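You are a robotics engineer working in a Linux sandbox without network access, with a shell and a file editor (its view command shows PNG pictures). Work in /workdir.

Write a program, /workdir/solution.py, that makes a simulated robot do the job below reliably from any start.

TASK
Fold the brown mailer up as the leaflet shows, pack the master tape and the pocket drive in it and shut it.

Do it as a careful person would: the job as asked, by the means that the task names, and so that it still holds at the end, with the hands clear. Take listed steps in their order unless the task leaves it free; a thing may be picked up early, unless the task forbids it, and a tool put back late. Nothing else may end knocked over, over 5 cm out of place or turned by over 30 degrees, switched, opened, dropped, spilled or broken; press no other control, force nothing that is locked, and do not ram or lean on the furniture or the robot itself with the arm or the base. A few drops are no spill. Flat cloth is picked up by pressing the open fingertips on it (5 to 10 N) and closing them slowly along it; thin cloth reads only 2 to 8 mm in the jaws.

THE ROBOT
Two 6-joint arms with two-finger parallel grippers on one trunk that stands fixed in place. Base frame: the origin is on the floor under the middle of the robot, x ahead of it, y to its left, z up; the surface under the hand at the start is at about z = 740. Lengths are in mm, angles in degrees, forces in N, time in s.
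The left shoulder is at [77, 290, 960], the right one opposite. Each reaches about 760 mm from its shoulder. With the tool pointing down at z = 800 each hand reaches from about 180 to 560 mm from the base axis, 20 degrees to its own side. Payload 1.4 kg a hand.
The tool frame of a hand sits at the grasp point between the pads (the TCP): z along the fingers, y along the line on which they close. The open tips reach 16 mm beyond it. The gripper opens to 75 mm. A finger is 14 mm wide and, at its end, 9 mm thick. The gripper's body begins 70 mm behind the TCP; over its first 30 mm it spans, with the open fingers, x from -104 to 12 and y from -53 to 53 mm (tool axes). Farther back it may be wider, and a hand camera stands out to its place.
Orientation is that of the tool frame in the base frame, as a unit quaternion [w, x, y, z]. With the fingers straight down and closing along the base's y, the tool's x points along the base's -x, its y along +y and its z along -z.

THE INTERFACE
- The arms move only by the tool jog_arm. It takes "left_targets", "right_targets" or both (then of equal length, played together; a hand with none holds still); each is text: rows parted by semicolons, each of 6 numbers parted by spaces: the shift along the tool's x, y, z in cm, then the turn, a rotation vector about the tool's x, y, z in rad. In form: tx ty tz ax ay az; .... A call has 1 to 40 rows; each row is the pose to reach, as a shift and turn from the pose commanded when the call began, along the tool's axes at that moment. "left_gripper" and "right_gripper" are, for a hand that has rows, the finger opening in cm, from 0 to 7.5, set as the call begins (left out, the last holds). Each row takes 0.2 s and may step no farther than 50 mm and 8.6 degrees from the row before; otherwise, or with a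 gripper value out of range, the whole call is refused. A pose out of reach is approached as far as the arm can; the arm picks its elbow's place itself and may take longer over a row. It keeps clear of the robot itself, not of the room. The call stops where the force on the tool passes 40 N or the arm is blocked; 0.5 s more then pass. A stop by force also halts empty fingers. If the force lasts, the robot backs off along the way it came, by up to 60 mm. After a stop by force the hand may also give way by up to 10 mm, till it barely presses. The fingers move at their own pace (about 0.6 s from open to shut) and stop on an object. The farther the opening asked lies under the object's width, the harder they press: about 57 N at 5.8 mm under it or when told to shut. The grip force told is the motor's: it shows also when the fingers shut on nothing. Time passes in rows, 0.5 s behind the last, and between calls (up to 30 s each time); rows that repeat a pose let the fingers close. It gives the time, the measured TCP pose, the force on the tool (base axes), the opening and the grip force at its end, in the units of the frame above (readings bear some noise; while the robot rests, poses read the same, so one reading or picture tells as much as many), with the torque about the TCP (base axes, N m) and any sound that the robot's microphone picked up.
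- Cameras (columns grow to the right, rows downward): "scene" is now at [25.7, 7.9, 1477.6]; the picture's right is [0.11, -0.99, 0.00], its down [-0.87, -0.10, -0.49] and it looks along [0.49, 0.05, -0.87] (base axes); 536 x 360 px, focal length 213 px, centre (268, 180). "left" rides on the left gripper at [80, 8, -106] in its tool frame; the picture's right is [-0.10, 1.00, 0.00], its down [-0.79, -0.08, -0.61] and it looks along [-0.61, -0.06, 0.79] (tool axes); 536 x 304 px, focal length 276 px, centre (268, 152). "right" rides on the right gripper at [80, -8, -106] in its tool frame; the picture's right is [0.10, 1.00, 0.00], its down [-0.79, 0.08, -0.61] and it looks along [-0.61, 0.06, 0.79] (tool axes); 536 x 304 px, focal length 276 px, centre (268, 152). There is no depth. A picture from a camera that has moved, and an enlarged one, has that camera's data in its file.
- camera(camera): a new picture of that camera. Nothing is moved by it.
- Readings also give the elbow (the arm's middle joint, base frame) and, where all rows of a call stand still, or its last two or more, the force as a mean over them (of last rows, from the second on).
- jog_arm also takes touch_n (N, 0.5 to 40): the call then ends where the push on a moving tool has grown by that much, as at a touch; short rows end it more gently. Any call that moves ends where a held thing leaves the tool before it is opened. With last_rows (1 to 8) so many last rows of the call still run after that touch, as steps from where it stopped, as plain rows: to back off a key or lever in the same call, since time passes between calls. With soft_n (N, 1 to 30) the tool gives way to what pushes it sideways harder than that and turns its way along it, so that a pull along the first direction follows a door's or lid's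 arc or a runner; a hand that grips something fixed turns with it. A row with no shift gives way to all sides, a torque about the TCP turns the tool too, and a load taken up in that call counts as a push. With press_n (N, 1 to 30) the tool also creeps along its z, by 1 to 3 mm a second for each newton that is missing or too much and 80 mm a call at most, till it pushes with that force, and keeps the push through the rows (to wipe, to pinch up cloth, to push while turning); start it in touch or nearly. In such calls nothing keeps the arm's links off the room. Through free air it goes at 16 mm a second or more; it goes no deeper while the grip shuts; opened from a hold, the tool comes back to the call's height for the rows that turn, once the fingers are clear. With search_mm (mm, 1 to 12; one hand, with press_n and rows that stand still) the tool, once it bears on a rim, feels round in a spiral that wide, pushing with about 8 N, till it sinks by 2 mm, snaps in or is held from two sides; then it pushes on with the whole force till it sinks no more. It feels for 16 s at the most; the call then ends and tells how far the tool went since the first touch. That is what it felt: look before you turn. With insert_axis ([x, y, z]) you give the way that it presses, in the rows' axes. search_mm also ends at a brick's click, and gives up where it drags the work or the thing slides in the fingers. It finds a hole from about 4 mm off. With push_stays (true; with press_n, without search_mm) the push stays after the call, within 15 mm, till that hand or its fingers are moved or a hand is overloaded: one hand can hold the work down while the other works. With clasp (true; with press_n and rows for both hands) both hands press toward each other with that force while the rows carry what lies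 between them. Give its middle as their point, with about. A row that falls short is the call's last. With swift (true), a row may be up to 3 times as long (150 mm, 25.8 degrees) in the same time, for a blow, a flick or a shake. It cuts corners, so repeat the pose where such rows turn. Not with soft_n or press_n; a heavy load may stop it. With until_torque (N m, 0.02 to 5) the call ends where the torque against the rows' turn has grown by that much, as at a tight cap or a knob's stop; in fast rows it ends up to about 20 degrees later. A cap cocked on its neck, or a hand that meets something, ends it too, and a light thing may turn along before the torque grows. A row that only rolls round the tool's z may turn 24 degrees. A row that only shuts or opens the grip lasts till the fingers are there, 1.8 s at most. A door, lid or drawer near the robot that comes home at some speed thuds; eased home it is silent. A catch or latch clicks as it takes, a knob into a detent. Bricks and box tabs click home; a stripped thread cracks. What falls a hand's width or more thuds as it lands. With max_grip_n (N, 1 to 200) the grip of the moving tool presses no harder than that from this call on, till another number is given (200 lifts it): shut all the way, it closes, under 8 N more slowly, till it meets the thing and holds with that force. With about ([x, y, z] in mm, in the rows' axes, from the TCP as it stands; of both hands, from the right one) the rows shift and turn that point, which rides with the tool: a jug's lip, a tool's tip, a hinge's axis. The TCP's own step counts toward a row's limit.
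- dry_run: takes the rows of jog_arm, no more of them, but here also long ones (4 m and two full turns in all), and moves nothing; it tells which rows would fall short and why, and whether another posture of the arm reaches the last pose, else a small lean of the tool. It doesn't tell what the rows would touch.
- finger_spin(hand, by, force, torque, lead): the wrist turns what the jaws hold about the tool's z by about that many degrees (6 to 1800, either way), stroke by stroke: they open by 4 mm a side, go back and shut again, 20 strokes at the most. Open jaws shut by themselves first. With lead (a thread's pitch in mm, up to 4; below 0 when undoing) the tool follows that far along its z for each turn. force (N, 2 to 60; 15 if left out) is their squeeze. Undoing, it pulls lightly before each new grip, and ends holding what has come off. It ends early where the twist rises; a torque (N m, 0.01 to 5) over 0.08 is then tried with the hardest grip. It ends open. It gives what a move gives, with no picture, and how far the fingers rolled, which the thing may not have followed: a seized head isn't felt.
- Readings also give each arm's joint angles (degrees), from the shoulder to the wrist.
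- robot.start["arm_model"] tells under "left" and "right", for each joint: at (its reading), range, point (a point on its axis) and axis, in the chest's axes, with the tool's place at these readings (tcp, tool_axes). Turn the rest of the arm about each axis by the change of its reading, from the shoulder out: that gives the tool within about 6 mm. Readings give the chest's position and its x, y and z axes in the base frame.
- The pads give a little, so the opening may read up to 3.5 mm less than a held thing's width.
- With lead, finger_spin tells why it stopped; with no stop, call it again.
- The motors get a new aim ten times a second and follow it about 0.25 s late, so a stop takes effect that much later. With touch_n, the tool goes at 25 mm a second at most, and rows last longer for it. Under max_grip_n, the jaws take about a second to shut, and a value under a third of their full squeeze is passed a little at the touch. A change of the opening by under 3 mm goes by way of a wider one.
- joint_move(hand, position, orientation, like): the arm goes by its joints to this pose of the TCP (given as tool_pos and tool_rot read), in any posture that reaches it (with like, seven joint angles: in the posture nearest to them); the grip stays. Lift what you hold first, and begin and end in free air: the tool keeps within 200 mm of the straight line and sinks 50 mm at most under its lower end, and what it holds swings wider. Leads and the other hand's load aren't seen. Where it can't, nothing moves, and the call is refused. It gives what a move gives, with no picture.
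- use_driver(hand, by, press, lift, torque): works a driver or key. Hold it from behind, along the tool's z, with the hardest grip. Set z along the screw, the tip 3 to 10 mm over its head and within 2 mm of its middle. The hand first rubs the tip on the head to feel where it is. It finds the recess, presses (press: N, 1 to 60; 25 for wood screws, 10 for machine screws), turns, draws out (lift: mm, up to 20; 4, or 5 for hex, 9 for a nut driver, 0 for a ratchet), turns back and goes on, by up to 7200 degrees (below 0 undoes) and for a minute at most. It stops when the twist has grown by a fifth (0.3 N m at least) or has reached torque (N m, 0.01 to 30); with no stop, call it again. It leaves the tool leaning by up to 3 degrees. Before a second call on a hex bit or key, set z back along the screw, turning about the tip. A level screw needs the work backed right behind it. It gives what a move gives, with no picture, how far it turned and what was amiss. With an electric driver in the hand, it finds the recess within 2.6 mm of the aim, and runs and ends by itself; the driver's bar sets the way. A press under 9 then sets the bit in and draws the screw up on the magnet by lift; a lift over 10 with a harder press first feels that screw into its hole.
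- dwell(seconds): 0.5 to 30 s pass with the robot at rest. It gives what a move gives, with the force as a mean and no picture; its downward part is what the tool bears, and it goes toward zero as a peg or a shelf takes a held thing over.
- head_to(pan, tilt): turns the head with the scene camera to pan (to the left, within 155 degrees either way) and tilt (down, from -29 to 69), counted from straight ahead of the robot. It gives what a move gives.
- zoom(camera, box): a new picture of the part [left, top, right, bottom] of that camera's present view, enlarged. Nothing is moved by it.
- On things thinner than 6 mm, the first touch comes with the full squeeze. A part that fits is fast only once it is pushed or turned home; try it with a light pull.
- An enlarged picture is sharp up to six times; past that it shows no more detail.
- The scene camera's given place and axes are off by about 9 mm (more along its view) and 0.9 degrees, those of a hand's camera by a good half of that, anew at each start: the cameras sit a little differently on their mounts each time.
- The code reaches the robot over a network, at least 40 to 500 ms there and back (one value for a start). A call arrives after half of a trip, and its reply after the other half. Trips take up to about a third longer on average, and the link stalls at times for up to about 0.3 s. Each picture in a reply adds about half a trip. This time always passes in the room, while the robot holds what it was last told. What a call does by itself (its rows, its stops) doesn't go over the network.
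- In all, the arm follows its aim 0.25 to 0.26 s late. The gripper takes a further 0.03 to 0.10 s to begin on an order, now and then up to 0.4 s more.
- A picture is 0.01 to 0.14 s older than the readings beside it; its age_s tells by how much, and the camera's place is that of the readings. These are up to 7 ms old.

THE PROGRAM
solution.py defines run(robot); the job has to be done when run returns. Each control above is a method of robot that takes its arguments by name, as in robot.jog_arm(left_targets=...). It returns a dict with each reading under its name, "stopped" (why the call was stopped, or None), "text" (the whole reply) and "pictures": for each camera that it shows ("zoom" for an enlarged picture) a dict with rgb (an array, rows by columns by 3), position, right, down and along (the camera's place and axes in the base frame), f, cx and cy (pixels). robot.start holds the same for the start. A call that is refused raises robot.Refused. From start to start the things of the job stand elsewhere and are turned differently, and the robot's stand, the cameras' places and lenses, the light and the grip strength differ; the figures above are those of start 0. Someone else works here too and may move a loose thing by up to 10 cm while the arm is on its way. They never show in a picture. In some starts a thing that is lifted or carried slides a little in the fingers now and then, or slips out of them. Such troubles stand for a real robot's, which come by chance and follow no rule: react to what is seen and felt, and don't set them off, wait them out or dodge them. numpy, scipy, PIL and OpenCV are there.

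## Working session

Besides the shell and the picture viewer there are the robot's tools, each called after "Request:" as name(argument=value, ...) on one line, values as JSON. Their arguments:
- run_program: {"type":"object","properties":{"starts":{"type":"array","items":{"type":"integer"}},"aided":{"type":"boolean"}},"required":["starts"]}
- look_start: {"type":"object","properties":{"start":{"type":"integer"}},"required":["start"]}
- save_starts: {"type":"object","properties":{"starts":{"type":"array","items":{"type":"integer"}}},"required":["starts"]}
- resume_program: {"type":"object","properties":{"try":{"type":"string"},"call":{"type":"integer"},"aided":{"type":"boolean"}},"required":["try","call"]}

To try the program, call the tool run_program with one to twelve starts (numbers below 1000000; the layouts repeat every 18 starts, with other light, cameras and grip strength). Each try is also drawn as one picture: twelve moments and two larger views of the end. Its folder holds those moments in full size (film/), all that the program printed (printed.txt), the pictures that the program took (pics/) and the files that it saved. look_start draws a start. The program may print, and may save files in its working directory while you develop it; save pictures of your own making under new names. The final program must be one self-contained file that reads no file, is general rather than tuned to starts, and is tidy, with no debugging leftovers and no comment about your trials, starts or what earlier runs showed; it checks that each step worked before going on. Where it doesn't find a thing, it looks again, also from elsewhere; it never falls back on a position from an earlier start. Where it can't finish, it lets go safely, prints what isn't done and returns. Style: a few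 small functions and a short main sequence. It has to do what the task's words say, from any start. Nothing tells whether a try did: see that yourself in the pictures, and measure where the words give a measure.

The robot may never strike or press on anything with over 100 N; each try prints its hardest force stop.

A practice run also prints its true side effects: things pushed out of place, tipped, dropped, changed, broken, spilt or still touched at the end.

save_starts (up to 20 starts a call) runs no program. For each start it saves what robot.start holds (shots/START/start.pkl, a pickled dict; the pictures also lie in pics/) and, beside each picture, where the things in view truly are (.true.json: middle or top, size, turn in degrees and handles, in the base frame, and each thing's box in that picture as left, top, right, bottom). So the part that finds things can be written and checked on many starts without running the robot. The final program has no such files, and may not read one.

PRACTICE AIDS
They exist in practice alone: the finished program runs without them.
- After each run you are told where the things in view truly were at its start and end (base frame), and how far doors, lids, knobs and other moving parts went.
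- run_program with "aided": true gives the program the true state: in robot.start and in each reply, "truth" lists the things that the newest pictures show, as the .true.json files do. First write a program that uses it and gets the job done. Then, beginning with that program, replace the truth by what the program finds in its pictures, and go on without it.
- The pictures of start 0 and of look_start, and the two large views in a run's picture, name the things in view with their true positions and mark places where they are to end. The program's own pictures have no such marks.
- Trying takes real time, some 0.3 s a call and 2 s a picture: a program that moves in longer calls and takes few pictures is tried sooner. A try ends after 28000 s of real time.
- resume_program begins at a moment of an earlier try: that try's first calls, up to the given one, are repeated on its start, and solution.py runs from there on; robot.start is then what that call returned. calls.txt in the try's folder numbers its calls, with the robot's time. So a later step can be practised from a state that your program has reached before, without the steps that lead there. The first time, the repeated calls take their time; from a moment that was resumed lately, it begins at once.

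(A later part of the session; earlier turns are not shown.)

Request:
run_program(starts=[0,1,2,3,4,5,8,9,11,13,15,16], aided=true)

```text
start 0: the program ran to its end; ended at 318 s after 139 calls; force stops 0; side effects: none; picture: runs/048_start0/film.png
truly, at the start (base frame, mm): brown mailer middle [476.0, 83.0, 742.0], turned -16.0 degrees; master tape middle [398.0, -150.0, 748.0], turned 117.0 degrees; brown mailer inside top [477.0, 87.0, 743.0], turned -16.0 degrees; pocket drive middle [524.0, -165.0, 748.0], turned 25.0 degrees; brown mailer left inner wall middle [302.0, 131.0, 742.0], turned to -0.0 degrees (shut 90.0, open 0.0); brown mailer left wall top middle [333.0, 123.0, 742.0], turned to -0.0 degrees (shut 90.0, open 0.0); brown mailer left outer wall middle [366.0, 114.0, 742.0], turned to -0.0 degrees (shut 90.0, open 0.0); brown mailer left back ear middle [399.0, 188.0, 742.0], turned to -0.0 degrees (shut 90.0, open 0.0); brown mailer left front ear middle [355.0, 33.0, 742.0], turned to -0.0 degrees (shut 90.0, open 0.0); brown mailer left lid wing middle [429.0, 265.0, 742.0], turned to -0.0 degrees (shut 90.0, open 0.0); brown mailer back wall middle [498.0, 162.0, 742.0], turned to -0.0 degrees (shut 90.0, open 0.0); brown mailer front wall middle [454.0, 4.0, 742.0], turned to -0.0 degrees (shut 90.0, open 0.0); brown mailer lid middle [519.0, 239.0, 742.0], turned to 0.0 degrees (shut 90.0, open 0.0); brown mailer right front ear middle [553.0, -22.0, 742.0], turned to -0.0 degrees (shut 90.0, open 0.0); brown mailer right back ear middle [596.0, 133.0, 742.0], turned to -0.0 degrees (shut 90.0, open 0.0); brown mailer tuck flap middle [540.0, 313.0, 741.0], turned to 0.0 degrees (shut 90.0, open 0.0)
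truly, at the end (base frame, mm): brown mailer middle [387.0, 20.0, 741.0], turned -90.0 degrees; master tape middle [341.0, -356.0, 748.0], turned 117.0 degrees; brown mailer inside top [391.0, 20.0, 743.0], turned -90.0 degrees; pocket drive middle [476.0, -250.0, 748.0], turned 24.0 degrees; brown mailer left inner wall middle [388.0, 201.0, 742.0], turned to -0.0 degrees (shut 90.0, open 0.0); brown mailer left front ear middle [331.0, 122.0, 770.0], turned to -6.5 degrees (shut 90.0, open 0.0); brown mailer left lid wing middle [465.0, 112.0, 850.0], turned to 19.0 degrees (shut 90.0, open 0.0); brown mailer left wall top middle [388.0, 168.0, 742.0], turned to -0.0 degrees (shut 90.0, open 0.0); brown mailer right inner wall middle [387.0, -161.0, 743.0], turned to 0.0 degrees (shut 90.0, open 0.0); brown mailer left outer wall middle [388.0, 134.0, 742.0], turned to 0.1 degrees (shut 90.0, open 0.0); brown mailer right front ear middle [331.0, -82.0, 770.0], turned to -6.5 degrees (shut 90.0, open 0.0); brown mailer right wall top middle [387.0, -128.0, 742.0], turned to 0.2 degrees (shut 90.0, open 0.0); brown mailer left back ear middle [448.0, 122.0, 769.0], turned to 0.1 degrees (shut 90.0, open 0.0); brown mailer right lid wing middle [471.0, -75.0, 847.0], turned to 0.1 degrees (shut 90.0, open 0.0); brown mailer right outer wall middle [387.0, -94.0, 742.0], turned to 0.6 degrees (shut 90.0, open 0.0); green synth lead middle [378.0, 462.0, 743.0]
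truly, parts that move: brown mailer left inner wall turns from 90 (shut) to 0 (open) degrees: -0 at the start, -0 to -0 on the way, -0 at the end; brown mailer left wall top turns from 90 (shut) to 0 (open) degrees: -0 at the start, -0 to -0 on the way, -0 at the end; brown mailer left outer wall turns from 90 (shut) to 0 (open) degrees: -0 at the start, -0 to 0.3 on the way, 0.1 at the end; brown mailer left back ear turns from 90 (shut) to 0 (open) degrees: -0 at the start, -0 to 0.1 on the way, 0.1 at the end; brown mailer left front ear turns from 90 (shut) to 0 (open) degrees: -0 at the start, -18.9 to 0.1 on the way, -6.5 at the end; brown mailer left lid wing turns from 90 (shut) to 0 (open) degrees: -0 at the start, -0 to 29.9 on the way, 19 at the end; brown mailer back wall turns from 90 (shut) to 0 (open) degrees: -0 at the start, -0 to 74.9 on the way, 72.3 at the end; brown mailer front wall turns from 90 (shut) to 0 (open) degrees: -0 at the start, -0.1 to 145.1 on the way, 85.4 at the end

start 1: the program ran to its end; ended at 114 s after 45 calls; force stops 0; side effects: none; picture: runs/048_start1/film.png
truly, at the start (base frame, mm): brown mailer middle [296.0, 113.0, 742.0], turned 178.0 degrees; master tape middle [210.0, -247.0, 748.0], turned 146.0 degrees; brown mailer inside top [296.0, 109.0, 743.0], turned 178.0 degrees; pocket drive middle [340.0, -332.0, 748.0], turned -95.0 degrees; brown mailer back wall middle [293.0, 31.0, 742.0], turned to -0.1 degrees (shut 90.0, open 0.0); brown mailer left back ear middle [396.0, 29.0, 742.0], turned to -0.0 degrees (shut 90.0, open 0.0); brown mailer left outer wall middle [410.0, 109.0, 742.0], turned to -0.0 degrees (shut 90.0, open 0.0); brown mailer front wall middle [299.0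, 195.0, 742.0], turned to -0.0 degrees (shut 90.0, open 0.0); brown mailer left wall top middle [444.0, 107.0, 742.0], turned to -0.0 degrees (shut 90.0, open 0.0); brown mailer lid middle [290.0, -49.0, 742.0], turned to -0.0 degrees (shut 90.0, open 0.0); brown mailer left front ear middle [402.0, 190.0, 742.0], turned to -0.0 degrees (shut 90.0, open 0.0); brown mailer right back ear middle [191.0, 36.0, 742.0], turned to -0.0 degrees (shut 90.0, open 0.0); brown mailer right outer wall middle [182.0, 117.0, 742.0], turned to -0.0 degrees (shut 90.0, open 0.0); brown mailer left lid wing middle [384.0, -53.0, 742.0], turned to -0.0 degrees (shut 90.0, open 0.0); brown mailer left inner wall middle [477.0, 106.0, 742.0], turned to -0.0 degrees (shut 90.0, open 0.0); brown mailer right front ear middle [197.0, 197.0, 742.0], turned to -0.0 degrees (shut 90.0, open 0.0)
truly, at the end (base frame, mm): brown mailer middle [296.0, 113.0, 742.0], turned 178.0 degrees; master tape middle [210.0, -247.0, 748.0], turned 146.0 degrees; brown mailer inside top [296.0, 109.0, 743.0], turned 178.0 degrees; pocket drive middle [340.0, -332.0, 748.0], turned -95.0 degrees; brown mailer front wall middle [299.0, 195.0, 742.0], turned to -0.0 degrees (shut 90.0, open 0.0); brown mailer left front ear middle [402.0, 190.0, 742.0], turned to -0.0 degrees (shut 90.0, open 0.0); brown mailer right front ear middle [197.0, 197.0, 742.0], turned to -0.0 degrees (shut 90.0, open 0.0); brown mailer tuck flap middle [287.0, -126.0, 742.0], turned to 0.0 degrees (shut 90.0, open 0.0); green plug middle [323.0, 441.0, 746.0], turned -90.0 degrees; brown mailer left outer wall middle [410.0, 109.0, 742.0], turned to -0.0 degrees (shut 90.0, open 0.0); green synth lead middle [228.0, 462.0, 743.0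]; green plug middle [323.0, 483.0, 746.0], turned -90.0 degrees; brown mailer right outer wall middle [182.0, 117.0, 742.0], turned to -0.0 degrees (shut 90.0, open 0.0); brown mailer left wall top middle [444.0, 107.0, 742.0], turned to -0.0 degrees (shut 90.0, open 0.0); brown mailer lid middle [290.0, -49.0, 742.0], turned to -0.0 degrees (shut 90.0, open 0.0); brown mailer right wall top middle [149.0, 119.0, 742.0], turned to -0.0 degrees (shut 90.0, open 0.0)
truly, parts that move: brown mailer back wall turns from 90 (shut) to 0 (open) degrees: -0.1 at the start, -0.1 to -0.1 on the way, -0.1 at the end; brown mailer left back ear turns from 90 (shut) to 0 (open) degrees: -0 at the start, -0 to -0 on the way, -0 at the end; brown mailer left outer wall turns from 90 (shut) to 0 (open) degrees: -0 at the start, -0 to -0 on the way, -0 at the end; brown mailer front wall turns from 90 (shut) to 0 (open) degrees: -0 at the start, -0 to -0 on the way, -0 at the end; brown mailer left wall top turns from 90 (shut) to 0 (open) degrees: -0 at the start, -0 to -0 on the way, -0 at the end; brown mailer lid turns from 90 (shut) to 0 (open) degrees: -0 at the start, -0 to -0 on the way, -0 at the end; brown mailer left front ear turns from 90 (shut) to 0 (open) degrees: -0 at the start, -0 to -0 on the way, -0 at the end; brown mailer right back ear turns from 90 (shut) to 0 (open) degrees: -0 at the start, -0 to -0 on the way, -0 at the end

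start 2: the program ran to its end; ended at 291 s after 131 calls; force stops 0; side effects: none; picture: runs/048_start2/film.png
truly, at the start (base frame, mm): brown mailer middle [425.0, 170.0, 742.0], turned -146.0 degrees; master tape middle [354.0, -300.0, 748.0], turned 8.0 degrees; brown mailer inside top [427.0, 167.0, 743.0], turned -146.0 degrees; pocket drive middle [643.0, -224.0, 748.0], turned -132.0 degrees; brown mailer right outer wall middle [330.0, 107.0, 742.0], turned to -0.0 degrees (shut 90.0, open 0.0); brown mailer right wall top middle [302.0, 88.0, 742.0], turned to -0.0 degrees (shut 90.0, open 0.0); brown mailer right front ear middle [295.0, 180.0, 742.0], turned to -0.0 degrees (shut 90.0, open 0.0); brown mailer right inner wall middle [274.0, 70.0, 742.0], turned to -0.0 degrees (shut 90.0, open 0.0); brown mailer right back ear middle [384.0, 47.0, 742.0], turned to -0.0 degrees (shut 90.0, open 0.0); brown mailer front wall middle [379.0, 238.0, 742.0], turned to -0.0 degrees (shut 90.0, open 0.0); brown mailer right lid wing middle [437.0, -17.0, 742.0], turned to -0.0 degrees (shut 90.0, open 0.0); brown mailer back wall middle [470.0, 102.0, 742.0], turned to -0.1 degrees (shut 90.0, open 0.0); brown mailer lid middle [515.0, 35.0, 742.0], turned to -0.0 degrees (shut 90.0, open 0.0); brown mailer left front ear middle [465.0, 294.0, 742.0], turned to -0.0 degrees (shut 90.0, open 0.0); brown mailer left outer wall middle [519.0, 234.0, 742.0], turned to -0.0 degrees (shut 90.0, open 0.0); brown mailer tuck flap middle [558.0, -28.0, 742.0], turned to 0.0 degrees (shut 90.0, open 0.0)
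truly, at the end (base frame, mm): brown mailer middle [383.0, 18.0, 741.0], turned -90.0 degrees; master tape middle [349.0, -356.0, 748.0], turned 8.0 degrees; brown mailer inside top [387.0, 18.0, 743.0], turned -90.0 degrees; pocket drive middle [643.0, -224.0, 748.0], turned -132.0 degrees; brown mailer left inner wall middle [385.0, 199.0, 742.0], turned to -0.0 degrees (shut 90.0, open 0.0); brown mailer left front ear middle [328.0, 121.0, 770.0], turned to -6.7 degrees (shut 90.0, open 0.0); brown mailer left lid wing middle [458.0, 111.0, 850.0], turned to 20.7 degrees (shut 90.0, open 0.0); brown mailer left wall top middle [384.0, 166.0, 742.0], turned to 0.4 degrees (shut 90.0, open 0.0); brown mailer right inner wall middle [382.0, -163.0, 742.0], turned to 0.1 degrees (shut 90.0, open 0.0); brown mailer left outer wall middle [384.0, 132.0, 742.0], turned to 0.0 degrees (shut 90.0, open 0.0); brown mailer right front ear middle [326.0, -84.0, 770.0], turned to -6.7 degrees (shut 90.0, open 0.0); brown mailer right wall top middle [382.0, -130.0, 742.0], turned to 0.2 degrees (shut 90.0, open 0.0); brown mailer left back ear middle [444.0, 120.0, 769.0], turned to -1.4 degrees (shut 90.0, open 0.0); brown mailer right lid wing middle [464.0, -77.0, 848.0], turned to 0.0 degrees (shut 90.0, open 0.0); brown mailer right outer wall middle [382.0, -96.0, 742.0], turned to 0.4 degrees (shut 90.0, open 0.0); green synth lead middle [378.0, 462.0, 743.0]
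truly, parts that move: brown mailer right outer wall turns from 90 (shut) to 0 (open) degrees: -0 at the start, -0.1 to 0.4 on the way, 0.4 at the end; brown mailer right wall top turns from 90 (shut) to 0 (open) degrees: -0 at the start, -0.1 to 0.3 on the way, 0.2 at the end; brown mailer right front ear turns from 90 (shut) to 0 (open) degrees: -0 at the start, -19.3 to 0.2 on the way, -6.7 at the end; brown mailer right inner wall turns from 90 (shut) to 0 (open) degrees: -0 at the start, -0 to 0.1 on the way, 0.1 at the end; brown mailer right back ear turns from 90 (shut) to 0 (open) degrees: -0 at the start, -1.5 to 0.2 on the way, -1.4 at the end; brown mailer front wall turns from 90 (shut) to 0 (open) degrees: -0 at the start, -0 to 145.2 on the way, 85.5 at the end; brown mailer right lid wing turns from 90 (shut) to 0 (open) degrees: -0 at the start, -0 to 0.1 on the way, 0 at the end; brown mailer back wall turns from 90 (shut) to 0 (open) degrees: -0.1 at the start, -0.1 to 77.4 on the way, 74.1 at the end

start 3: the program ran to its end; ended at 415 s after 149 calls; force stops 0; side effects: none; picture: runs/048_start3/film.png
truly, at the start (base frame, mm): brown mailer middle [311.0, 96.0, 742.0], turned 54.0 degrees; master tape middle [423.0, -137.0, 748.0], turned -99.0 degrees; brown mailer inside top [308.0, 98.0, 743.0], turned 54.0 degrees; pocket drive middle [607.0, 62.0, 748.0], turned -12.0 degrees; brown mailer right back ear middle [306.0, 226.0, 742.0], turned to -0.0 degrees (shut 90.0, open 0.0); brown mailer right outer wall middle [378.0, 187.0, 742.0], turned to -0.0 degrees (shut 90.0, open 0.0); brown mailer right wall top middle [398.0, 215.0, 742.0], turned to -0.0 degrees (shut 90.0, open 0.0); brown mailer right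 inner wall middle [418.0, 241.0, 742.0], turned to -0.0 degrees (shut 90.0, open 0.0); brown mailer right lid wing middle [236.0, 268.0, 742.0], turned to -0.0 degrees (shut 90.0, open 0.0); brown mailer back wall middle [245.0, 144.0, 742.0], turned to -0.1 degrees (shut 90.0, open 0.0); brown mailer right front ear middle [436.0, 131.0, 742.0], turned to 0.0 degrees (shut 90.0, open 0.0); brown mailer lid middle [180.0, 192.0, 742.0], turned to -0.0 degrees (shut 90.0, open 0.0); brown mailer front wall middle [377.0, 47.0, 742.0], turned to -0.0 degrees (shut 90.0, open 0.0); mailer leaflet middle [460.0, 471.0, 873.0], turned -42.0 degrees; brown mailer left back ear middle [185.0, 60.0, 742.0], turned to -0.0 degrees (shut 90.0, open 0.0); brown mailer left outer wall middle [243.0, 4.0, 742.0], turned to -0.0 degrees (shut 90.0, open 0.0)
truly, at the end (base frame, mm): brown mailer middle [311.0, 96.0, 742.0], turned 54.0 degrees; master tape middle [503.0, -239.0, 748.0], turned -99.0 degrees; brown mailer inside top [308.0, 98.0, 743.0], turned 54.0 degrees; pocket drive middle [611.0, -169.0, 748.0], turned -19.0 degrees; brown mailer right back ear middle [306.0, 226.0, 742.0], turned to -0.0 degrees (shut 90.0, open 0.0); brown mailer right lid wing middle [236.0, 268.0, 742.0], turned to -0.0 degrees (shut 90.0, open 0.0); brown mailer right wall top middle [398.0, 215.0, 742.0], turned to -0.0 degrees (shut 90.0, open 0.0); brown mailer right inner wall middle [418.0, 241.0, 742.0], turned to -0.0 degrees (shut 90.0, open 0.0); brown mailer right outer wall middle [378.0, 187.0, 742.0], turned to -0.0 degrees (shut 90.0, open 0.0); brown mailer back wall middle [245.0, 144.0, 742.0], turned to -0.1 degrees (shut 90.0, open 0.0); brown mailer lid middle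 [180.0, 192.0, 742.0], turned to -0.0 degrees (shut 90.0, open 0.0); mailer leaflet middle [460.0, 471.0, 873.0], turned -42.0 degrees; brown mailer right front ear middle [436.0, 131.0, 742.0], turned to 0.0 degrees (shut 90.0, open 0.0); brown mailer tuck flap middle [118.0, 237.0, 742.0], turned to 0.0 degrees (shut 90.0, open 0.0); brown mailer front wall middle [377.0, 47.0, 742.0], turned to -0.0 degrees (shut 90.0, open 0.0); brown mailer left front ear middle [315.0, -35.0, 742.0], turned to -0.0 degrees (shut 90.0, open 0.0)
truly, parts that move: brown mailer right back ear turns from 90 (shut) to 0 (open) degrees: -0 at the start, -0 to -0 on the way, -0 at the end; brown mailer right outer wall turns from 90 (shut) to 0 (open) degrees: -0 at the start, -0 to -0 on the way, -0 at the end; brown mailer right wall top turns from 90 (shut) to 0 (open) degrees: -0 at the start, -0 to -0 on the way, -0 at the end; brown mailer right inner wall turns from 90 (shut) to 0 (open) degrees: -0 at the start, -0 to -0 on the way, -0 at the end; brown mailer right lid wing turns from 90 (shut) to 0 (open) degrees: -0 at the start, -0 to -0 on the way, -0 at the end; brown mailer back wall turns from 90 (shut) to 0 (open) degrees: -0.1 at the start, -0.1 to -0.1 on the way, -0.1 at the end; brown mailer right front ear turns from 90 (shut) to 0 (open) degrees: 0 at the start, 0 to 0 on the way, 0 at the end; brown mailer lid turns from 90 (shut) to 0 (open) degrees: -0 at the start, -0 to -0 on the way, -0 at the end

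start 4: the program ran to its end; ended at 389 s after 149 calls; force stops 0; side effects: none; picture: runs/048_start4/film.png
truly, at the start (base frame, mm): brown mailer middle [279.0, 92.0, 741.0], turned -73.0 degrees; master tape middle [237.0, -158.0, 748.0], turned -5.0 degrees; brown mailer inside top [283.0, 93.0, 743.0], turned -73.0 degrees; pocket drive middle [297.0, -307.0, 748.0], turned -138.0 degrees; brown mailer front wall middle [201.0, 68.0, 741.0], turned to 0.0 degrees (shut 90.0, open 0.0); brown mailer right outer wall middle [312.0, -18.0, 741.0], turned to -0.0 degrees (shut 90.0, open 0.0); brown mailer right front ear middle [232.0, -30.0, 741.0], turned to -0.0 degrees (shut 90.0, open 0.0); brown mailer right inner wall middle [331.0, -82.0, 741.0], turned to -0.0 degrees (shut 90.0, open 0.0); brown mailer back wall middle [358.0, 115.0, 741.0], turned to -0.0 degrees (shut 90.0, open 0.0); brown mailer right wall top middle [322.0, -50.0, 741.0], turned to -0.0 degrees (shut 90.0, open 0.0); brown mailer right back ear middle [386.0, 16.0, 741.0], turned to 0.0 degrees (shut 90.0, open 0.0); brown mailer left front ear middle [173.0, 167.0, 741.0], turned to -0.0 degrees (shut 90.0, open 0.0); brown mailer left outer wall middle [247.0, 201.0, 741.0], turned to -0.0 degrees (shut 90.0, open 0.0); brown mailer left back ear middle [327.0, 213.0, 741.0], turned to 0.0 degrees (shut 90.0, open 0.0); brown mailer left wall top middle [237.0, 233.0, 741.0], turned to -0.0 degrees (shut 90.0, open 0.0); brown mailer lid middle [435.0, 138.0, 741.0], turned to -0.0 degrees (shut 90.0, open 0.0)
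truly, at the end (base frame, mm): brown mailer middle [384.0, 18.0, 741.0], turned -90.0 degrees; master tape middle [217.0, -219.0, 748.0], turned -5.0 degrees; brown mailer inside top [388.0, 18.0, 743.0], turned -90.0 degrees; pocket drive middle [303.0, -361.0, 748.0], turned -132.0 degrees; brown mailer left inner wall middle [385.0, 199.0, 742.0], turned to 0.0 degrees (shut 90.0, open 0.0); brown mailer left front ear middle [330.0, 121.0, 770.0], turned to -3.4 degrees (shut 90.0, open 0.0); brown mailer left lid wing middle [465.0, 111.0, 849.0], turned to 21.5 degrees (shut 90.0, open 0.0); brown mailer left wall top middle [385.0, 166.0, 742.0], turned to 0.0 degrees (shut 90.0, open 0.0); brown mailer right inner wall middle [384.0, -163.0, 742.0], turned to 0.2 degrees (shut 90.0, open 0.0); brown mailer left outer wall middle [385.0, 132.0, 742.0], turned to 0.1 degrees (shut 90.0, open 0.0); brown mailer left back ear middle [446.0, 120.0, 769.0], turned to 0.1 degrees (shut 90.0, open 0.0); brown mailer right front ear middle [328.0, -84.0, 770.0], turned to -3.6 degrees (shut 90.0, open 0.0); brown mailer right wall top middle [384.0, -130.0, 742.0], turned to 0.2 degrees (shut 90.0, open 0.0); green plug middle [373.0, 441.0, 746.0], turned -90.0 degrees; brown mailer right lid wing middle [472.0, -77.0, 846.0], turned to 0.0 degrees (shut 90.0, open 0.0); green synth lead middle [278.0, 462.0, 743.0]
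truly, parts that move: brown mailer front wall turns from 90 (shut) to 0 (open) degrees: 0 at the start, 0 to 143.9 on the way, 84.9 at the end; brown mailer right outer wall turns from 90 (shut) to 0 (open) degrees: -0 at the start, -0.1 to 0.1 on the way, 0.1 at the end; brown mailer right front ear turns from 90 (shut) to 0 (open) degrees: -0 at the start, -15.8 to -0 on the way, -3.6 at the end; brown mailer right inner wall turns from 90 (shut) to 0 (open) degrees: -0 at the start, -0 to 0.2 on the way, 0.2 at the end; brown mailer back wall turns from 90 (shut) to 0 (open) degrees: -0 at the start, -0 to 75.2 on the way, 70.5 at the end; brown mailer right wall top turns from 90 (shut) to 0 (open) degrees: -0 at the start, -0.2 to 0.2 on the way, 0.2 at the end; brown mailer right back ear turns from 90 (shut) to 0 (open) degrees: 0 at the start, -0.1 to 0 on the way, -0.1 at the end; brown mailer left front ear turns from 90 (shut) to 0 (open) degrees: -0 at the start, -15.8 to -0 on the way, -3.4 at the end

start 5: the program ran to its end; ended at 372 s after 141 calls; force stops 0; side effects: none; picture: runs/048_start5/film.png
truly, at the start (base frame, mm): brown mailer middle [426.0, 34.0, 741.0], turned -124.0 degrees; master tape middle [277.0, -155.0, 750.0], turned 156.0 degrees; brown mailer inside top [429.0, 31.0, 743.0], turned -124.0 degrees; pocket drive middle [412.0, -221.0, 748.0], turned 120.0 degrees; brown mailer right inner wall middle [324.0, -115.0, 741.0], turned to -0.0 degrees (shut 90.0, open 0.0); brown mailer right wall top middle [343.0, -88.0, 742.0], turned to -0.0 degrees (shut 90.0, open 0.0); brown mailer right back ear middle [435.0, -96.0, 741.0], turned to 0.0 degrees (shut 90.0, open 0.0); green synth lead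 middle [328.0, 512.0, 743.0]; brown mailer right lid wing middle [507.0, -136.0, 741.0], turned to 0.0 degrees (shut 90.0, open 0.0); brown mailer right outer wall middle [362.0, -60.0, 742.0], turned to 0.0 degrees (shut 90.0, open 0.0); green plug middle [423.0, 491.0, 746.0], turned -90.0 degrees; green plug middle [423.0, 533.0, 746.0], turned -90.0 degrees; red synth lead middle [328.0, 601.0, 743.0]; brown mailer right front ear middle [302.0, -5.0, 741.0], turned to -0.0 degrees (shut 90.0, open 0.0); red plug middle [423.0, 580.0, 746.0], turned -90.0 degrees; brown mailer back wall middle [494.0, -13.0, 741.0], turned to -0.0 degrees (shut 90.0, open 0.0)
truly, at the end (base frame, mm): brown mailer middle [386.0, 24.0, 741.0], turned -90.0 degrees; master tape middle [307.0, -353.0, 748.0], turned 155.0 degrees; brown mailer inside top [390.0, 24.0, 743.0], turned -90.0 degrees; pocket drive middle [490.0, -246.0, 748.0], turned 121.0 degrees; brown mailer left inner wall middle [386.0, 205.0, 742.0], turned to -0.0 degrees (shut 90.0, open 0.0); brown mailer left front ear middle [330.0, 126.0, 770.0], turned to -7.2 degrees (shut 90.0, open 0.0); brown mailer left lid wing middle [461.0, 116.0, 850.0], turned to 24.2 degrees (shut 90.0, open 0.0); brown mailer left wall top middle [386.0, 172.0, 742.0], turned to 0.7 degrees (shut 90.0, open 0.0); brown mailer right inner wall middle [386.0, -157.0, 742.0], turned to 0.4 degrees (shut 90.0, open 0.0); brown mailer left outer wall middle [386.0, 138.0, 742.0], turned to 0.1 degrees (shut 90.0, open 0.0); brown mailer right front ear middle [330.0, -78.0, 770.0], turned to -7.2 degrees (shut 90.0, open 0.0); brown mailer right wall top middle [386.0, -124.0, 742.0], turned to 0.2 degrees (shut 90.0, open 0.0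); brown mailer left back ear middle [447.0, 126.0, 769.0], turned to -1.0 degrees (shut 90.0, open 0.0); brown mailer right lid wing middle [470.0, -71.0, 848.0], turned to 0.1 degrees (shut 90.0, open 0.0); brown mailer right outer wall middle [386.0, -90.0, 742.0], turned to 0.1 degrees (shut 90.0, open 0.0); brown mailer right back ear middle [447.0, -79.0, 769.0], turned to -1.1 degrees (shut 90.0, open 0.0)
truly, parts that move: brown mailer right inner wall turns from 90 (shut) to 0 (open) degrees: -0 at the start, -0.1 to 0.6 on the way, 0.4 at the end; brown mailer right wall top turns from 90 (shut) to 0 (open) degrees: -0 at the start, -0.4 to 0.5 on the way, 0.2 at the end; brown mailer right back ear turns from 90 (shut) to 0 (open) degrees: 0 at the start, -1.1 to 0.1 on the way, -1.1 at the end; brown mailer right lid wing turns from 90 (shut) to 0 (open) degrees: 0 at the start, 0 to 0.1 on the way, 0.1 at the end; brown mailer right outer wall turns from 90 (shut) to 0 (open) degrees: 0 at the start, -0.1 to 0.1 on the way, 0.1 at the end; brown mailer right front ear turns from 90 (shut) to 0 (open) degrees: -0 at the start, -19.6 to 0.1 on the way, -7.2 at the end; brown mailer back wall turns from 90 (shut) to 0 (open) degrees: -0 at the start, -0 to 77.5 on the way, 72.9 at the end; brown mailer left front ear turns from 90 (shut) to 0 (open) degrees: -0 at the start, -19.6 to -0 on the way, -7.2 at the end

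start 8: the program ran to its end; ended at 375 s after 138 calls; force stops 0; side effects: none; picture: runs/048_start8/film.png
truly, at the start (base frame, mm): brown mailer middle [328.0, -68.0, 741.0], turned -126.0 degrees; master tape middle [487.0, -168.0, 751.0], turned -102.0 degrees; brown mailer inside top [331.0, -70.0, 743.0], turned -126.0 degrees; pocket drive middle [380.0, -296.0, 750.0], turned 22.0 degrees; brown mailer front wall middle [261.0, -20.0, 741.0], turned to 0.0 degrees (shut 90.0, open 0.0); brown mailer left front ear middle [322.0, 63.0, 741.0], turned to -0.0 degrees (shut 90.0, open 0.0); brown mailer left outer wall middle [394.0, 25.0, 741.0], turned to 0.0 degrees (shut 90.0, open 0.0); brown mailer right lid wing middle [405.0, -239.0, 741.0], turned to -0.0 degrees (shut 90.0, open 0.0); brown mailer right front ear middle [203.0, -104.0, 741.0], turned to -0.0 degrees (shut 90.0, open 0.0); brown mailer right back ear middle [334.0, -198.0, 741.0], turned to -0.0 degrees (shut 90.0, open 0.0); brown mailer left wall top middle [414.0, 53.0, 741.0], turned to 0.0 degrees (shut 90.0, open 0.0); brown mailer right inner wall middle [223.0, -215.0, 741.0], turned to -0.0 degrees (shut 90.0, open 0.0); brown mailer left inner wall middle [433.0, 79.0, 741.0], turned to 0.0 degrees (shut 90.0, open 0.0); brown mailer right wall top middle [242.0, -188.0, 741.0], turned to -0.0 degrees (shut 90.0, open 0.0); brown mailer right outer wall middle [262.0, -160.0, 741.0], turned to -0.0 degrees (shut 90.0, open 0.0); brown mailer back wall middle [395.0, -115.0, 741.0], turned to -0.0 degrees (shut 90.0, open 0.0)
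truly, at the end (base frame, mm): brown mailer middle [387.0, 24.0, 741.0], turned -89.0 degrees; master tape middle [458.0, -454.0, 748.0], turned -103.0 degrees; brown mailer inside top [391.0, 24.0, 743.0], turned -89.0 degrees; pocket drive middle [379.0, -350.0, 748.0], turned 22.0 degrees; brown mailer left inner wall middle [384.0, 205.0, 742.0], turned to 0.2 degrees (shut 90.0, open 0.0); brown mailer left front ear middle [329.0, 125.0, 770.0], turned to -5.6 degrees (shut 90.0, open 0.0); brown mailer left lid wing middle [459.0, 117.0, 851.0], turned to 26.7 degrees (shut 90.0, open 0.0); brown mailer left wall top middle [385.0, 172.0, 742.0], turned to -0.2 degrees (shut 90.0, open 0.0); green plug middle [373.0, 391.0, 746.0], turned -90.0 degrees; green synth lead middle [278.0, 412.0, 743.0]; brown mailer right inner wall middle [390.0, -157.0, 742.0], turned to -0.0 degrees (shut 90.0, open 0.0); brown mailer left outer wall middle [385.0, 138.0, 742.0], turned to 0.1 degrees (shut 90.0, open 0.0); green plug middle [373.0, 433.0, 746.0], turned -90.0 degrees; brown mailer right front ear middle [333.0, -79.0, 770.0], turned to -5.6 degrees (shut 90.0, open 0.0); brown mailer left back ear middle [446.0, 127.0, 769.0], turned to -0.7 degrees (shut 90.0, open 0.0); brown mailer right wall top middle [389.0, -124.0, 742.0], turned to 0.8 degrees (shut 90.0, open 0.0)
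truly, parts that move: brown mailer front wall turns from 90 (shut) to 0 (open) degrees: 0 at the start, 0 to 144.4 on the way, 85.4 at the end; brown mailer left front ear turns from 90 (shut) to 0 (open) degrees: -0 at the start, -17.3 to 0.1 on the way, -5.6 at the end; brown mailer left outer wall turns from 90 (shut) to 0 (open) degrees: 0 at the start, 0 to 0.1 on the way, 0.1 at the end; brown mailer right lid wing turns from 90 (shut) to 0 (open) degrees: -0 at the start, -0.1 to 0.1 on the way, 0.1 at the end; brown mailer right front ear turns from 90 (shut) to 0 (open) degrees: -0 at the start, -17.3 to 0.1 on the way, -5.6 at the end; brown mailer right back ear turns from 90 (shut) to 0 (open) degrees: -0 at the start, -0.8 to 0.1 on the way, -0.8 at the end; brown mailer left wall top turns from 90 (shut) to 0 (open) degrees: 0 at the start, -0.3 to 0.2 on the way, -0.2 at the end; brown mailer right inner wall turns from 90 (shut) to 0 (open) degrees: -0 at the start, -0 to -0 on the way, -0 at the end

start 9: the program ran to its end; ended at 330 s after 141 calls; force stops 1, the hardest at 48 N; side effects: none; picture: runs/048_start9/film.png
truly, at the start (base frame, mm): brown mailer middle [417.0, 43.0, 742.0], turned -104.0 degrees; master tape middle [460.0, -287.0, 748.0], turned -110.0 degrees; brown mailer inside top [421.0, 42.0, 743.0], turned -104.0 degrees; pocket drive middle [560.0, -127.0, 750.0], turned 159.0 degrees; brown mailer right inner wall middle [373.0, -133.0, 742.0], turned to -0.0 degrees (shut 90.0, open 0.0); brown mailer right wall top middle [381.0, -101.0, 742.0], turned to -0.0 degrees (shut 90.0, open 0.0); green synth lead middle [378.0, 512.0, 743.0]; brown mailer right outer wall middle [389.0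, -68.0, 742.0], turned to -0.0 degrees (shut 90.0, open 0.0); brown mailer right front ear middle [314.0, -37.0, 742.0], turned to -0.0 degrees (shut 90.0, open 0.0); brown mailer right back ear middle [470.0, -76.0, 742.0], turned to -0.0 degrees (shut 90.0, open 0.0); red synth lead middle [378.0, 601.0, 743.0]; green plug middle [473.0, 491.0, 746.0], turned -90.0 degrees; green plug middle [473.0, 533.0, 746.0], turned -90.0 degrees; red plug middle [473.0, 580.0, 746.0], turned -90.0 degrees; brown mailer right lid wing middle [552.0, -89.0, 741.0], turned to -0.0 degrees (shut 90.0, open 0.0); red plug middle [473.0, 622.0, 746.0], turned -90.0 degrees
truly, at the end (base frame, mm): brown mailer middle [398.0, 18.0, 741.0], turned -90.0 degrees; master tape middle [484.0, -346.0, 748.0], turned -75.0 degrees; brown mailer inside top [402.0, 18.0, 743.0], turned -90.0 degrees; pocket drive middle [338.0, -353.0, 748.0], turned 157.0 degrees; brown mailer left inner wall middle [399.0, 199.0, 742.0], turned to -0.0 degrees (shut 90.0, open 0.0); brown mailer left front ear middle [343.0, 121.0, 770.0], turned to -4.3 degrees (shut 90.0, open 0.0); brown mailer left wall top middle [399.0, 166.0, 742.0], turned to 0.4 degrees (shut 90.0, open 0.0); brown mailer right inner wall middle [397.0, -163.0, 742.0], turned to -0.0 degrees (shut 90.0, open 0.0); brown mailer left lid wing middle [486.0, 111.0, 847.0], turned to 12.6 degrees (shut 90.0, open 0.0); brown mailer left outer wall middle [399.0, 132.0, 742.0], turned to 0.0 degrees (shut 90.0, open 0.0); brown mailer right front ear middle [342.0, -84.0, 770.0], turned to -4.3 degrees (shut 90.0, open 0.0); brown mailer right wall top middle [397.0, -130.0, 742.0], turned to 0.2 degrees (shut 90.0, open 0.0);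 brown mailer left back ear middle [461.0, 120.0, 768.0], turned to -1.4 degrees (shut 90.0, open 0.0); brown mailer right lid wing middle [489.0, -77.0, 845.0], turned to 0.1 degrees (shut 90.0, open 0.0); brown mailer right outer wall middle [397.0, -96.0, 742.0], turned to 0.0 degrees (shut 90.0, open 0.0); brown mailer right back ear middle [460.0, -85.0, 768.0], turned to -1.4 degrees (shut 90.0, open 0.0)
truly, parts that move: brown mailer right inner wall turns from 90 (shut) to 0 (open) degrees: -0 at the start, -0 to -0 on the way, -0 at the end; brown mailer right wall top turns from 90 (shut) to 0 (open) degrees: -0 at the start, -0 to 0.6 on the way, 0.2 at the end; brown mailer right outer wall turns from 90 (shut) to 0 (open) degrees: -0 at the start, -0.1 to -0 on the way, 0 at the end; brown mailer right front ear turns from 90 (shut) to 0 (open) degrees: -0 at the start, -16.5 to 0.1 on the way, -4.3 at the end; brown mailer right back ear turns from 90 (shut) to 0 (open) degrees: -0 at the start, -1.4 to 0.2 on the way, -1.4 at the end; brown mailer right lid wing turns from 90 (shut) to 0 (open) degrees: -0 at the start, -0.3 to 0.2 on the way, 0.1 at the end; brown mailer left front ear turns from 90 (shut) to 0 (open) degrees: 0 at the start, -16.5 to 0 on the way, -4.3 at the end; brown mailer left inner wall turns from 90 (shut) to 0 (open) degrees: -0 at the start, -0 to -0 on the way, -0 at the end

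start 11: the program ran to its end; ended at 301 s after 135 calls; force stops 0; side effects: none; picture: runs/048_start11/film.png
truly, at the start (base frame, mm): brown mailer middle [358.0, 9.0, 742.0], turned -103.0 degrees; master tape middle [479.0, -209.0, 748.0], turned -95.0 degrees; brown mailer inside top [362.0, 8.0, 743.0], turned -103.0 degrees; pocket drive middle [378.0, -212.0, 750.0], turned 63.0 degrees; brown mailer left front ear middle [301.0, 126.0, 742.0], turned to -0.0 degrees (shut 90.0, open 0.0); brown mailer left outer wall middle [383.0, 120.0, 742.0], turned to -0.0 degrees (shut 90.0, open 0.0); brown mailer front wall middle [278.0, 27.0, 742.0], turned to -0.0 degrees (shut 90.0, open 0.0); brown mailer left wall top middle [390.0, 153.0, 742.0], turned to -0.0 degrees (shut 90.0, open 0.0); brown mailer right inner wall middle [319.0, -168.0, 742.0], turned to -0.0 degrees (shut 90.0, open 0.0); brown mailer left inner wall middle [397.0, 185.0, 742.0], turned to -0.0 degrees (shut 90.0, open 0.0); brown mailer right wall top middle [326.0, -135.0, 742.0], turned to -0.0 degrees (shut 90.0, open 0.0); brown mailer left back ear middle [459.0, 92.0, 741.0], turned to 0.0 degrees (shut 90.0, open 0.0); brown mailer right outer wall middle [333.0, -102.0, 742.0], turned to 0.0 degrees (shut 90.0, open 0.0); brown mailer back wall middle [438.0, -9.0, 741.0], turned to 0.0 degrees (shut 90.0, open 0.0); brown mailer right back ear middle [414.0, -109.0, 741.0], turned to 0.0 degrees (shut 90.0, open 0.0); brown mailer right front ear middle [257.0, -74.0, 742.0], turned to -0.0 degrees (shut 90.0, open 0.0)
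truly, at the end (base frame, mm): brown mailer middle [391.0, 26.0, 741.0], turned -90.0 degrees; master tape middle [486.0, -288.0, 748.0], turned -96.0 degrees; brown mailer inside top [395.0, 26.0, 743.0], turned -90.0 degrees; pocket drive middle [367.0, -347.0, 748.0], turned 63.0 degrees; brown mailer left inner wall middle [391.0, 206.0, 742.0], turned to -0.0 degrees (shut 90.0, open 0.0); brown mailer left front ear middle [334.0, 128.0, 770.0], turned to -7.6 degrees (shut 90.0, open 0.0); brown mailer left lid wing middle [468.0, 119.0, 850.0], turned to 17.6 degrees (shut 90.0, open 0.0); brown mailer left wall top middle [391.0, 173.0, 742.0], turned to 0.6 degrees (shut 90.0, open 0.0); brown mailer right inner wall middle [392.0, -155.0, 742.0], turned to 0.1 degrees (shut 90.0, open 0.0); brown mailer left outer wall middle [391.0, 140.0, 742.0], turned to 0.0 degrees (shut 90.0, open 0.0); brown mailer right front ear middle [335.0, -77.0, 770.0], turned to -7.6 degrees (shut 90.0, open 0.0); brown mailer right wall top middle [391.0, -122.0, 742.0], turned to -0.1 degrees (shut 90.0, open 0.0); brown mailer left back ear middle [451.0, 128.0, 769.0], turned to -1.3 degrees (shut 90.0, open 0.0); brown mailer right lid wing middle [475.0, -69.0, 848.0], turned to 0.1 degrees (shut 90.0, open 0.0); green synth lead middle [378.0, 462.0, 743.0]; brown mailer right outer wall middle [391.0, -88.0, 742.0], turned to 0.1 degrees (shut 90.0, open 0.0)
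truly, parts that move: brown mailer left front ear turns from 90 (shut) to 0 (open) degrees: -0 at the start, -20.8 to 0.1 on the way, -7.6 at the end; brown mailer left outer wall turns from 90 (shut) to 0 (open) degrees: -0 at the start, -0.1 to 0.1 on the way, 0 at the end; brown mailer front wall turns from 90 (shut) to 0 (open) degrees: -0 at the start, -0 to 145.8 on the way, 85.8 at the end; brown mailer left wall top turns from 90 (shut) to 0 (open) degrees: -0 at the start, -0 to 0.7 on the way, 0.6 at the end; brown mailer right inner wall turns from 90 (shut) to 0 (open) degrees: -0 at the start, -0 to 0.1 on the way, 0.1 at the end; brown mailer left inner wall turns from 90 (shut) to 0 (open) degrees: -0 at the start, -0 to -0 on the way, -0 at the end; brown mailer right wall top turns from 90 (shut) to 0 (open) degrees: -0 at the start, -0.1 to 0.2 on the way, -0.1 at the end; brown mailer left back ear turns from 90 (shut) to 0 (open) degrees: 0 at the start, -2 to 0.1 on the way, -1.3 at the end

start 13: the program ran to its end; ended at 311 s after 137 calls; force stops 1, the hardest at 40 N; side effects: none; picture: runs/048_start13/film.png
truly, at the start (base frame, mm): brown mailer middle [320.0, -25.0, 741.0], turned -101.0 degrees; master tape middle [331.0, -332.0, 748.0], turned -162.0 degrees; brown mailer inside top [324.0, -26.0, 743.0], turned -101.0 degrees; pocket drive middle [508.0, -202.0, 750.0], turned 137.0 degrees; brown mailer front wall middle [240.0, -10.0, 741.0], turned to 0.0 degrees (shut 90.0, open 0.0); brown mailer left front ear middle [260.0, 91.0, 741.0], turned to -0.0 degrees (shut 90.0, open 0.0); brown mailer left outer wall middle [341.0, 87.0, 741.0], turned to -0.0 degrees (shut 90.0, open 0.0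); brown mailer right front ear middle [222.0, -110.0, 741.0], turned to -0.0 degrees (shut 90.0, open 0.0); brown mailer left wall top middle [348.0, 120.0, 741.0], turned to 0.0 degrees (shut 90.0, open 0.0); brown mailer back wall middle [401.0, -40.0, 742.0], turned to 0.0 degrees (shut 90.0, open 0.0); brown mailer right outer wall middle [299.0, -137.0, 741.0], turned to -0.0 degrees (shut 90.0, open 0.0); brown mailer left back ear middle [418.0, 61.0, 741.0], turned to 0.0 degrees (shut 90.0, open 0.0); brown mailer right inner wall middle [286.0, -202.0, 741.0], turned to -0.0 degrees (shut 90.0, open 0.0); brown mailer left inner wall middle [354.0, 153.0, 741.0], turned to 0.0 degrees (shut 90.0, open 0.0); brown mailer right wall top middle [292.0, -170.0, 741.0], turned to -0.0 degrees (shut 90.0, open 0.0); brown mailer right back ear middle [380.0, -141.0, 742.0], turned to -0.0 degrees (shut 90.0, open 0.0)
truly, at the end (base frame, mm): brown mailer middle [388.0, 27.0, 741.0], turned -90.0 degrees; master tape middle [331.0, -332.0, 748.0], turned -162.0 degrees; brown mailer inside top [392.0, 27.0, 743.0], turned -90.0 degrees; pocket drive middle [475.0, -268.0, 748.0], turned 134.0 degrees; brown mailer left inner wall middle [388.0, 208.0, 742.0], turned to 0.2 degrees (shut 90.0, open 0.0); brown mailer left front ear middle [332.0, 130.0, 770.0], turned to -7.6 degrees (shut 90.0, open 0.0); brown mailer left wall top middle [388.0, 175.0, 742.0], turned to -0.2 degrees (shut 90.0, open 0.0); brown mailer left lid wing middle [474.0, 120.0, 847.0], turned to 22.7 degrees (shut 90.0, open 0.0); brown mailer right inner wall middle [387.0, -154.0, 742.0], turned to 0.1 degrees (shut 90.0, open 0.0); brown mailer left outer wall middle [388.0,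 141.0, 742.0], turned to 0.3 degrees (shut 90.0, open 0.0); brown mailer right front ear middle [331.0, -75.0, 770.0], turned to -7.6 degrees (shut 90.0, open 0.0); brown mailer right wall top middle [387.0, -121.0, 742.0], turned to -0.0 degrees (shut 90.0, open 0.0); brown mailer left back ear middle [451.0, 130.0, 768.0], turned to 0.0 degrees (shut 90.0, open 0.0); green synth lead middle [328.0, 462.0, 743.0]; green plug middle [423.0, 441.0, 746.0], turned -90.0 degrees; brown mailer right lid wing middle [482.0, -67.0, 844.0], turned to 0.1 degrees (shut 90.0, open 0.0)
truly, parts that move: brown mailer front wall turns from 90 (shut) to 0 (open) degrees: 0 at the start, 0 to 145.6 on the way, 85.8 at the end; brown mailer left front ear turns from 90 (shut) to 0 (open) degrees: -0 at the start, -20.4 to 0.1 on the way, -7.6 at the end; brown mailer left outer wall turns from 90 (shut) to 0 (open) degrees: -0 at the start, -0.1 to 0.3 on the way, 0.3 at the end; brown mailer right front ear turns from 90 (shut) to 0 (open) degrees: -0 at the start, -20.4 to 0.1 on the way, -7.6 at the end; brown mailer left wall top turns from 90 (shut) to 0 (open) degrees: 0 at the start, -0.2 to 0.4 on the way, -0.2 at the end; brown mailer back wall turns from 90 (shut) to 0 (open) degrees: 0 at the start, 0 to 67.8 on the way, 67.4 at the end; brown mailer right outer wall turns from 90 (shut) to 0 (open) degrees: -0 at the start, -0.1 to 0.1 on the way, 0.1 at the end; brown mailer left back ear turns from 90 (shut) to 0 (open) degrees: 0 at the start, 0 to 0 on the way, 0 at the end

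start 15: the program ran to its end; ended at 338 s after 147 calls; force stops 2, the hardest at 49 N; side effects: none; picture: runs/048_start15/film.png
truly, at the start (base frame, mm): brown mailer middle [367.0, 123.0, 742.0], turned -22.0 degrees; master tape middle [579.0, -128.0, 748.0], turned 136.0 degrees; brown mailer inside top [369.0, 127.0, 743.0], turned -22.0 degrees; pocket drive middle [557.0, 59.0, 751.0], turned -160.0 degrees; brown mailer back wall middle [398.0, 199.0, 741.0], turned to 0.0 degrees (shut 90.0, open 0.0); brown mailer left back ear middle [302.0, 236.0, 741.0], turned to 0.0 degrees (shut 90.0, open 0.0); brown mailer left outer wall middle [262.0, 165.0, 742.0], turned to -0.0 degrees (shut 90.0, open 0.0); brown mailer left wall top middle [230.0, 178.0, 741.0], turned to -0.0 degrees (shut 90.0, open 0.0); brown mailer lid middle [428.0, 274.0, 741.0], turned to -0.0 degrees (shut 90.0, open 0.0); brown mailer front wall middle [337.0, 47.0, 742.0], turned to -0.0 degrees (shut 90.0, open 0.0); brown mailer left lid wing middle [340.0, 309.0, 741.0], turned to 0.0 degrees (shut 90.0, open 0.0); brown mailer left front ear middle [242.0, 86.0, 742.0], turned to -0.0 degrees (shut 90.0, open 0.0); brown mailer left inner wall middle [199.0, 190.0, 741.0], turned to -0.0 degrees (shut 90.0, open 0.0); brown mailer right back ear middle [492.0, 160.0, 741.0], turned to 0.0 degrees (shut 90.0, open 0.0); brown mailer right outer wall middle [473.0, 81.0, 742.0], turned to 0.0 degrees (shut 90.0, open 0.0); brown mailer right lid wing middle [515.0, 239.0, 741.0], turned to 0.0 degrees (shut 90.0, open 0.0)
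truly, at the end (base frame, mm): brown mailer middle [374.0, 29.0, 741.0], turned -88.0 degrees; master tape middle [527.0, -194.0, 748.0], turned 135.0 degrees; brown mailer inside top [378.0, 29.0, 743.0], turned -88.0 degrees; pocket drive middle [628.0, -125.0, 748.0], turned -169.0 degrees; brown mailer left inner wall middle [369.0, 210.0, 742.0], turned to 0.0 degrees (shut 90.0, open 0.0); brown mailer left front ear middle [315.0, 130.0, 770.0], turned to -5.5 degrees (shut 90.0, open 0.0); brown mailer left lid wing middle [445.0, 124.0, 851.0], turned to 24.7 degrees (shut 90.0, open 0.0); brown mailer left wall top middle [370.0, 177.0, 742.0], turned to 0.0 degrees (shut 90.0, open 0.0); brown mailer right inner wall middle [379.0, -151.0, 742.0], turned to 0.0 degrees (shut 90.0, open 0.0); brown mailer left outer wall middle [371.0, 143.0, 742.0], turned to 0.1 degrees (shut 90.0, open 0.0); brown mailer left back ear middle [431.0, 133.0, 769.0], turned to -0.8 degrees (shut 90.0, open 0.0); brown mailer right front ear middle [321.0, -75.0, 770.0], turned to -5.5 degrees (shut 90.0, open 0.0); brown mailer right wall top middle [378.0, -118.0, 742.0], turned to 0.7 degrees (shut 90.0, open 0.0); brown mailer right lid wing middle [459.0, -63.0, 848.0], turned to 0.4 degrees (shut 90.0, open 0.0); brown mailer right outer wall middle [377.0, -85.0, 742.0], turned to 0.2 degrees (shut 90.0, open 0.0); brown mailer right back ear middle [437.0, -71.0, 769.0], turned to -0.8 degrees (shut 90.0, open 0.0)
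truly, parts that move: brown mailer back wall turns from 90 (shut) to 0 (open) degrees: 0 at the start, -0.5 to 77 on the way, 73.3 at the end; brown mailer left back ear turns from 90 (shut) to 0 (open) degrees: 0 at the start, -0.8 to 0.3 on the way, -0.8 at the end; brown mailer left outer wall turns from 90 (shut) to 0 (open) degrees: -0 at the start, -0 to 0.1 on the way, 0.1 at the end; brown mailer left wall top turns from 90 (shut) to 0 (open) degrees: -0 at the start, -0 to -0 on the way, 0 at the end; brown mailer lid turns from 90 (shut) to 0 (open) degrees: -0 at the start, -1.9 to 9.2 on the way, 0.7 at the end; brown mailer front wall turns from 90 (shut) to 0 (open) degrees: -0 at the start, -0 to 144.6 on the way, 85.2 at the end; brown mailer left lid wing turns from 90 (shut) to 0 (open) degrees: 0 at the start, 0 to 53.5 on the way, 24.7 at the end; brown mailer left front ear turns from 90 (shut) to 0 (open) degrees: -0 at the start, -17.7 to 0.3 on the way, -5.5 at the end

start 16: the program ran to its end; ended at 438 s after 177 calls; force stops 1, the hardest at 48 N; side effects: none; picture: runs/048_start16/film.png
truly, at the start (base frame, mm): brown mailer middle [254.0, -24.0, 742.0], turned -53.0 degrees; master tape middle [483.0, -112.0, 748.0], turned -152.0 degrees; brown mailer inside top [257.0, -22.0, 743.0], turned -53.0 degrees; pocket drive middle [316.0, -208.0, 750.0], turned 95.0 degrees; brown mailer back wall middle [319.0, 25.0, 742.0], turned to -0.0 degrees (shut 90.0, open 0.0); brown mailer left back ear middle [256.0, 106.0, 742.0], turned to 0.0 degrees (shut 90.0, open 0.0); brown mailer left outer wall middle [185.0, 67.0, 742.0], turned to -0.0 degrees (shut 90.0, open 0.0); brown mailer lid middle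 [383.0, 74.0, 742.0], turned to 0.0 degrees (shut 90.0, open 0.0); brown mailer left lid wing middle [326.0, 149.0, 742.0], turned to 0.0 degrees (shut 90.0, open 0.0); brown mailer front wall middle [189.0, -74.0, 742.0], turned to 0.0 degrees (shut 90.0, open 0.0); brown mailer right back ear middle [380.0, -57.0, 742.0], turned to -0.0 degrees (shut 90.0, open 0.0); brown mailer right outer wall middle [323.0, -115.0, 742.0], turned to -0.0 degrees (shut 90.0, open 0.0); brown mailer right lid wing middle [440.0, -1.0, 742.0], turned to -0.0 degrees (shut 90.0, open 0.0); brown mailer tuck flap middle [444.0, 120.0, 741.0], turned to 0.0 degrees (shut 90.0, open 0.0); brown mailer right front ear middle [252.0, -155.0, 742.0], turned to -0.0 degrees (shut 90.0, open 0.0); brown mailer right wall top middle [343.0, -142.0, 741.0], turned to 0.0 degrees (shut 90.0, open 0.0)
truly, at the end (base frame, mm): brown mailer middle [492.0, -81.0, 815.0], turned -75.0 degrees; master tape middle [504.0, -257.0, 748.0], turned -141.0 degrees; brown mailer inside top [488.0, -82.0, 815.0], turned -75.0 degrees; pocket drive middle [317.0, -348.0, 748.0], turned 95.0 degrees; brown mailer right lid wing middle [374.0, -211.0, 779.0], turned to 0.1 degrees (shut 90.0, open 0.0); brown mailer right back ear middle [447.0, -200.0, 815.0], turned to -1.2 degrees (shut 90.0, open 0.0); brown mailer lid middle [350.0, -120.0, 779.0], turned to -9.8 degrees (shut 90.0, open 0.0); brown mailer tuck flap middle [281.0, -139.0, 751.0], turned to -1.3 degrees (shut 90.0, open 0.0); brown mailer back wall middle [419.0, -101.0, 814.0], turned to 48.5 degrees (shut 90.0, open 0.0); green plug middle [323.0, 441.0, 746.0], turned -90.0 degrees; brown mailer right wall top middle [530.0, -224.0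, 814.0], turned to 0.6 degrees (shut 90.0, open 0.0); brown mailer right outer wall middle [522.0, -191.0, 814.0], turned to 1.1 degrees (shut 90.0, open 0.0); brown mailer left inner wall middle [443.0, 93.0, 811.0], turned to 1.5 degrees (shut 90.0, open 0.0); brown mailer right inner wall middle [539.0, -256.0, 813.0], turned to -0.0 degrees (shut 90.0, open 0.0); green plug middle [323.0, 483.0, 746.0], turned -90.0 degrees; green synth lead middle [228.0, 462.0, 743.0]
truly, parts that move: brown mailer back wall turns from 90 (shut) to 0 (open) degrees: -0 at the start, -0.6 to 132 on the way, 48.5 at the end; brown mailer left back ear turns from 90 (shut) to 0 (open) degrees: 0 at the start, -2.4 to 8 on the way, 1.5 at the end; brown mailer left outer wall turns from 90 (shut) to 0 (open) degrees: -0 at the start, -3.7 to 2.9 on the way, 1.3 at the end; brown mailer lid turns from 90 (shut) to 0 (open) degrees: 0 at the start, -21.2 to 10.1 on the way, -9.8 at the end; brown mailer left lid wing turns from 90 (shut) to 0 (open) degrees: 0 at the start, -0.6 to 15.7 on the way, 7.3 at the end; brown mailer front wall turns from 90 (shut) to 0 (open) degrees: 0 at the start, 0 to 145.1 on the way, 83.4 at the end; brown mailer right back ear turns from 90 (shut) to 0 (open) degrees: -0 at the start, -2.4 to 0.1 on the way, -1.2 at the end; brown mailer right outer wall turns from 90 (shut) to 0 (open) degrees: -0 at the start, -0.1 to 1.1 on the way, 1.1 at the end
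```

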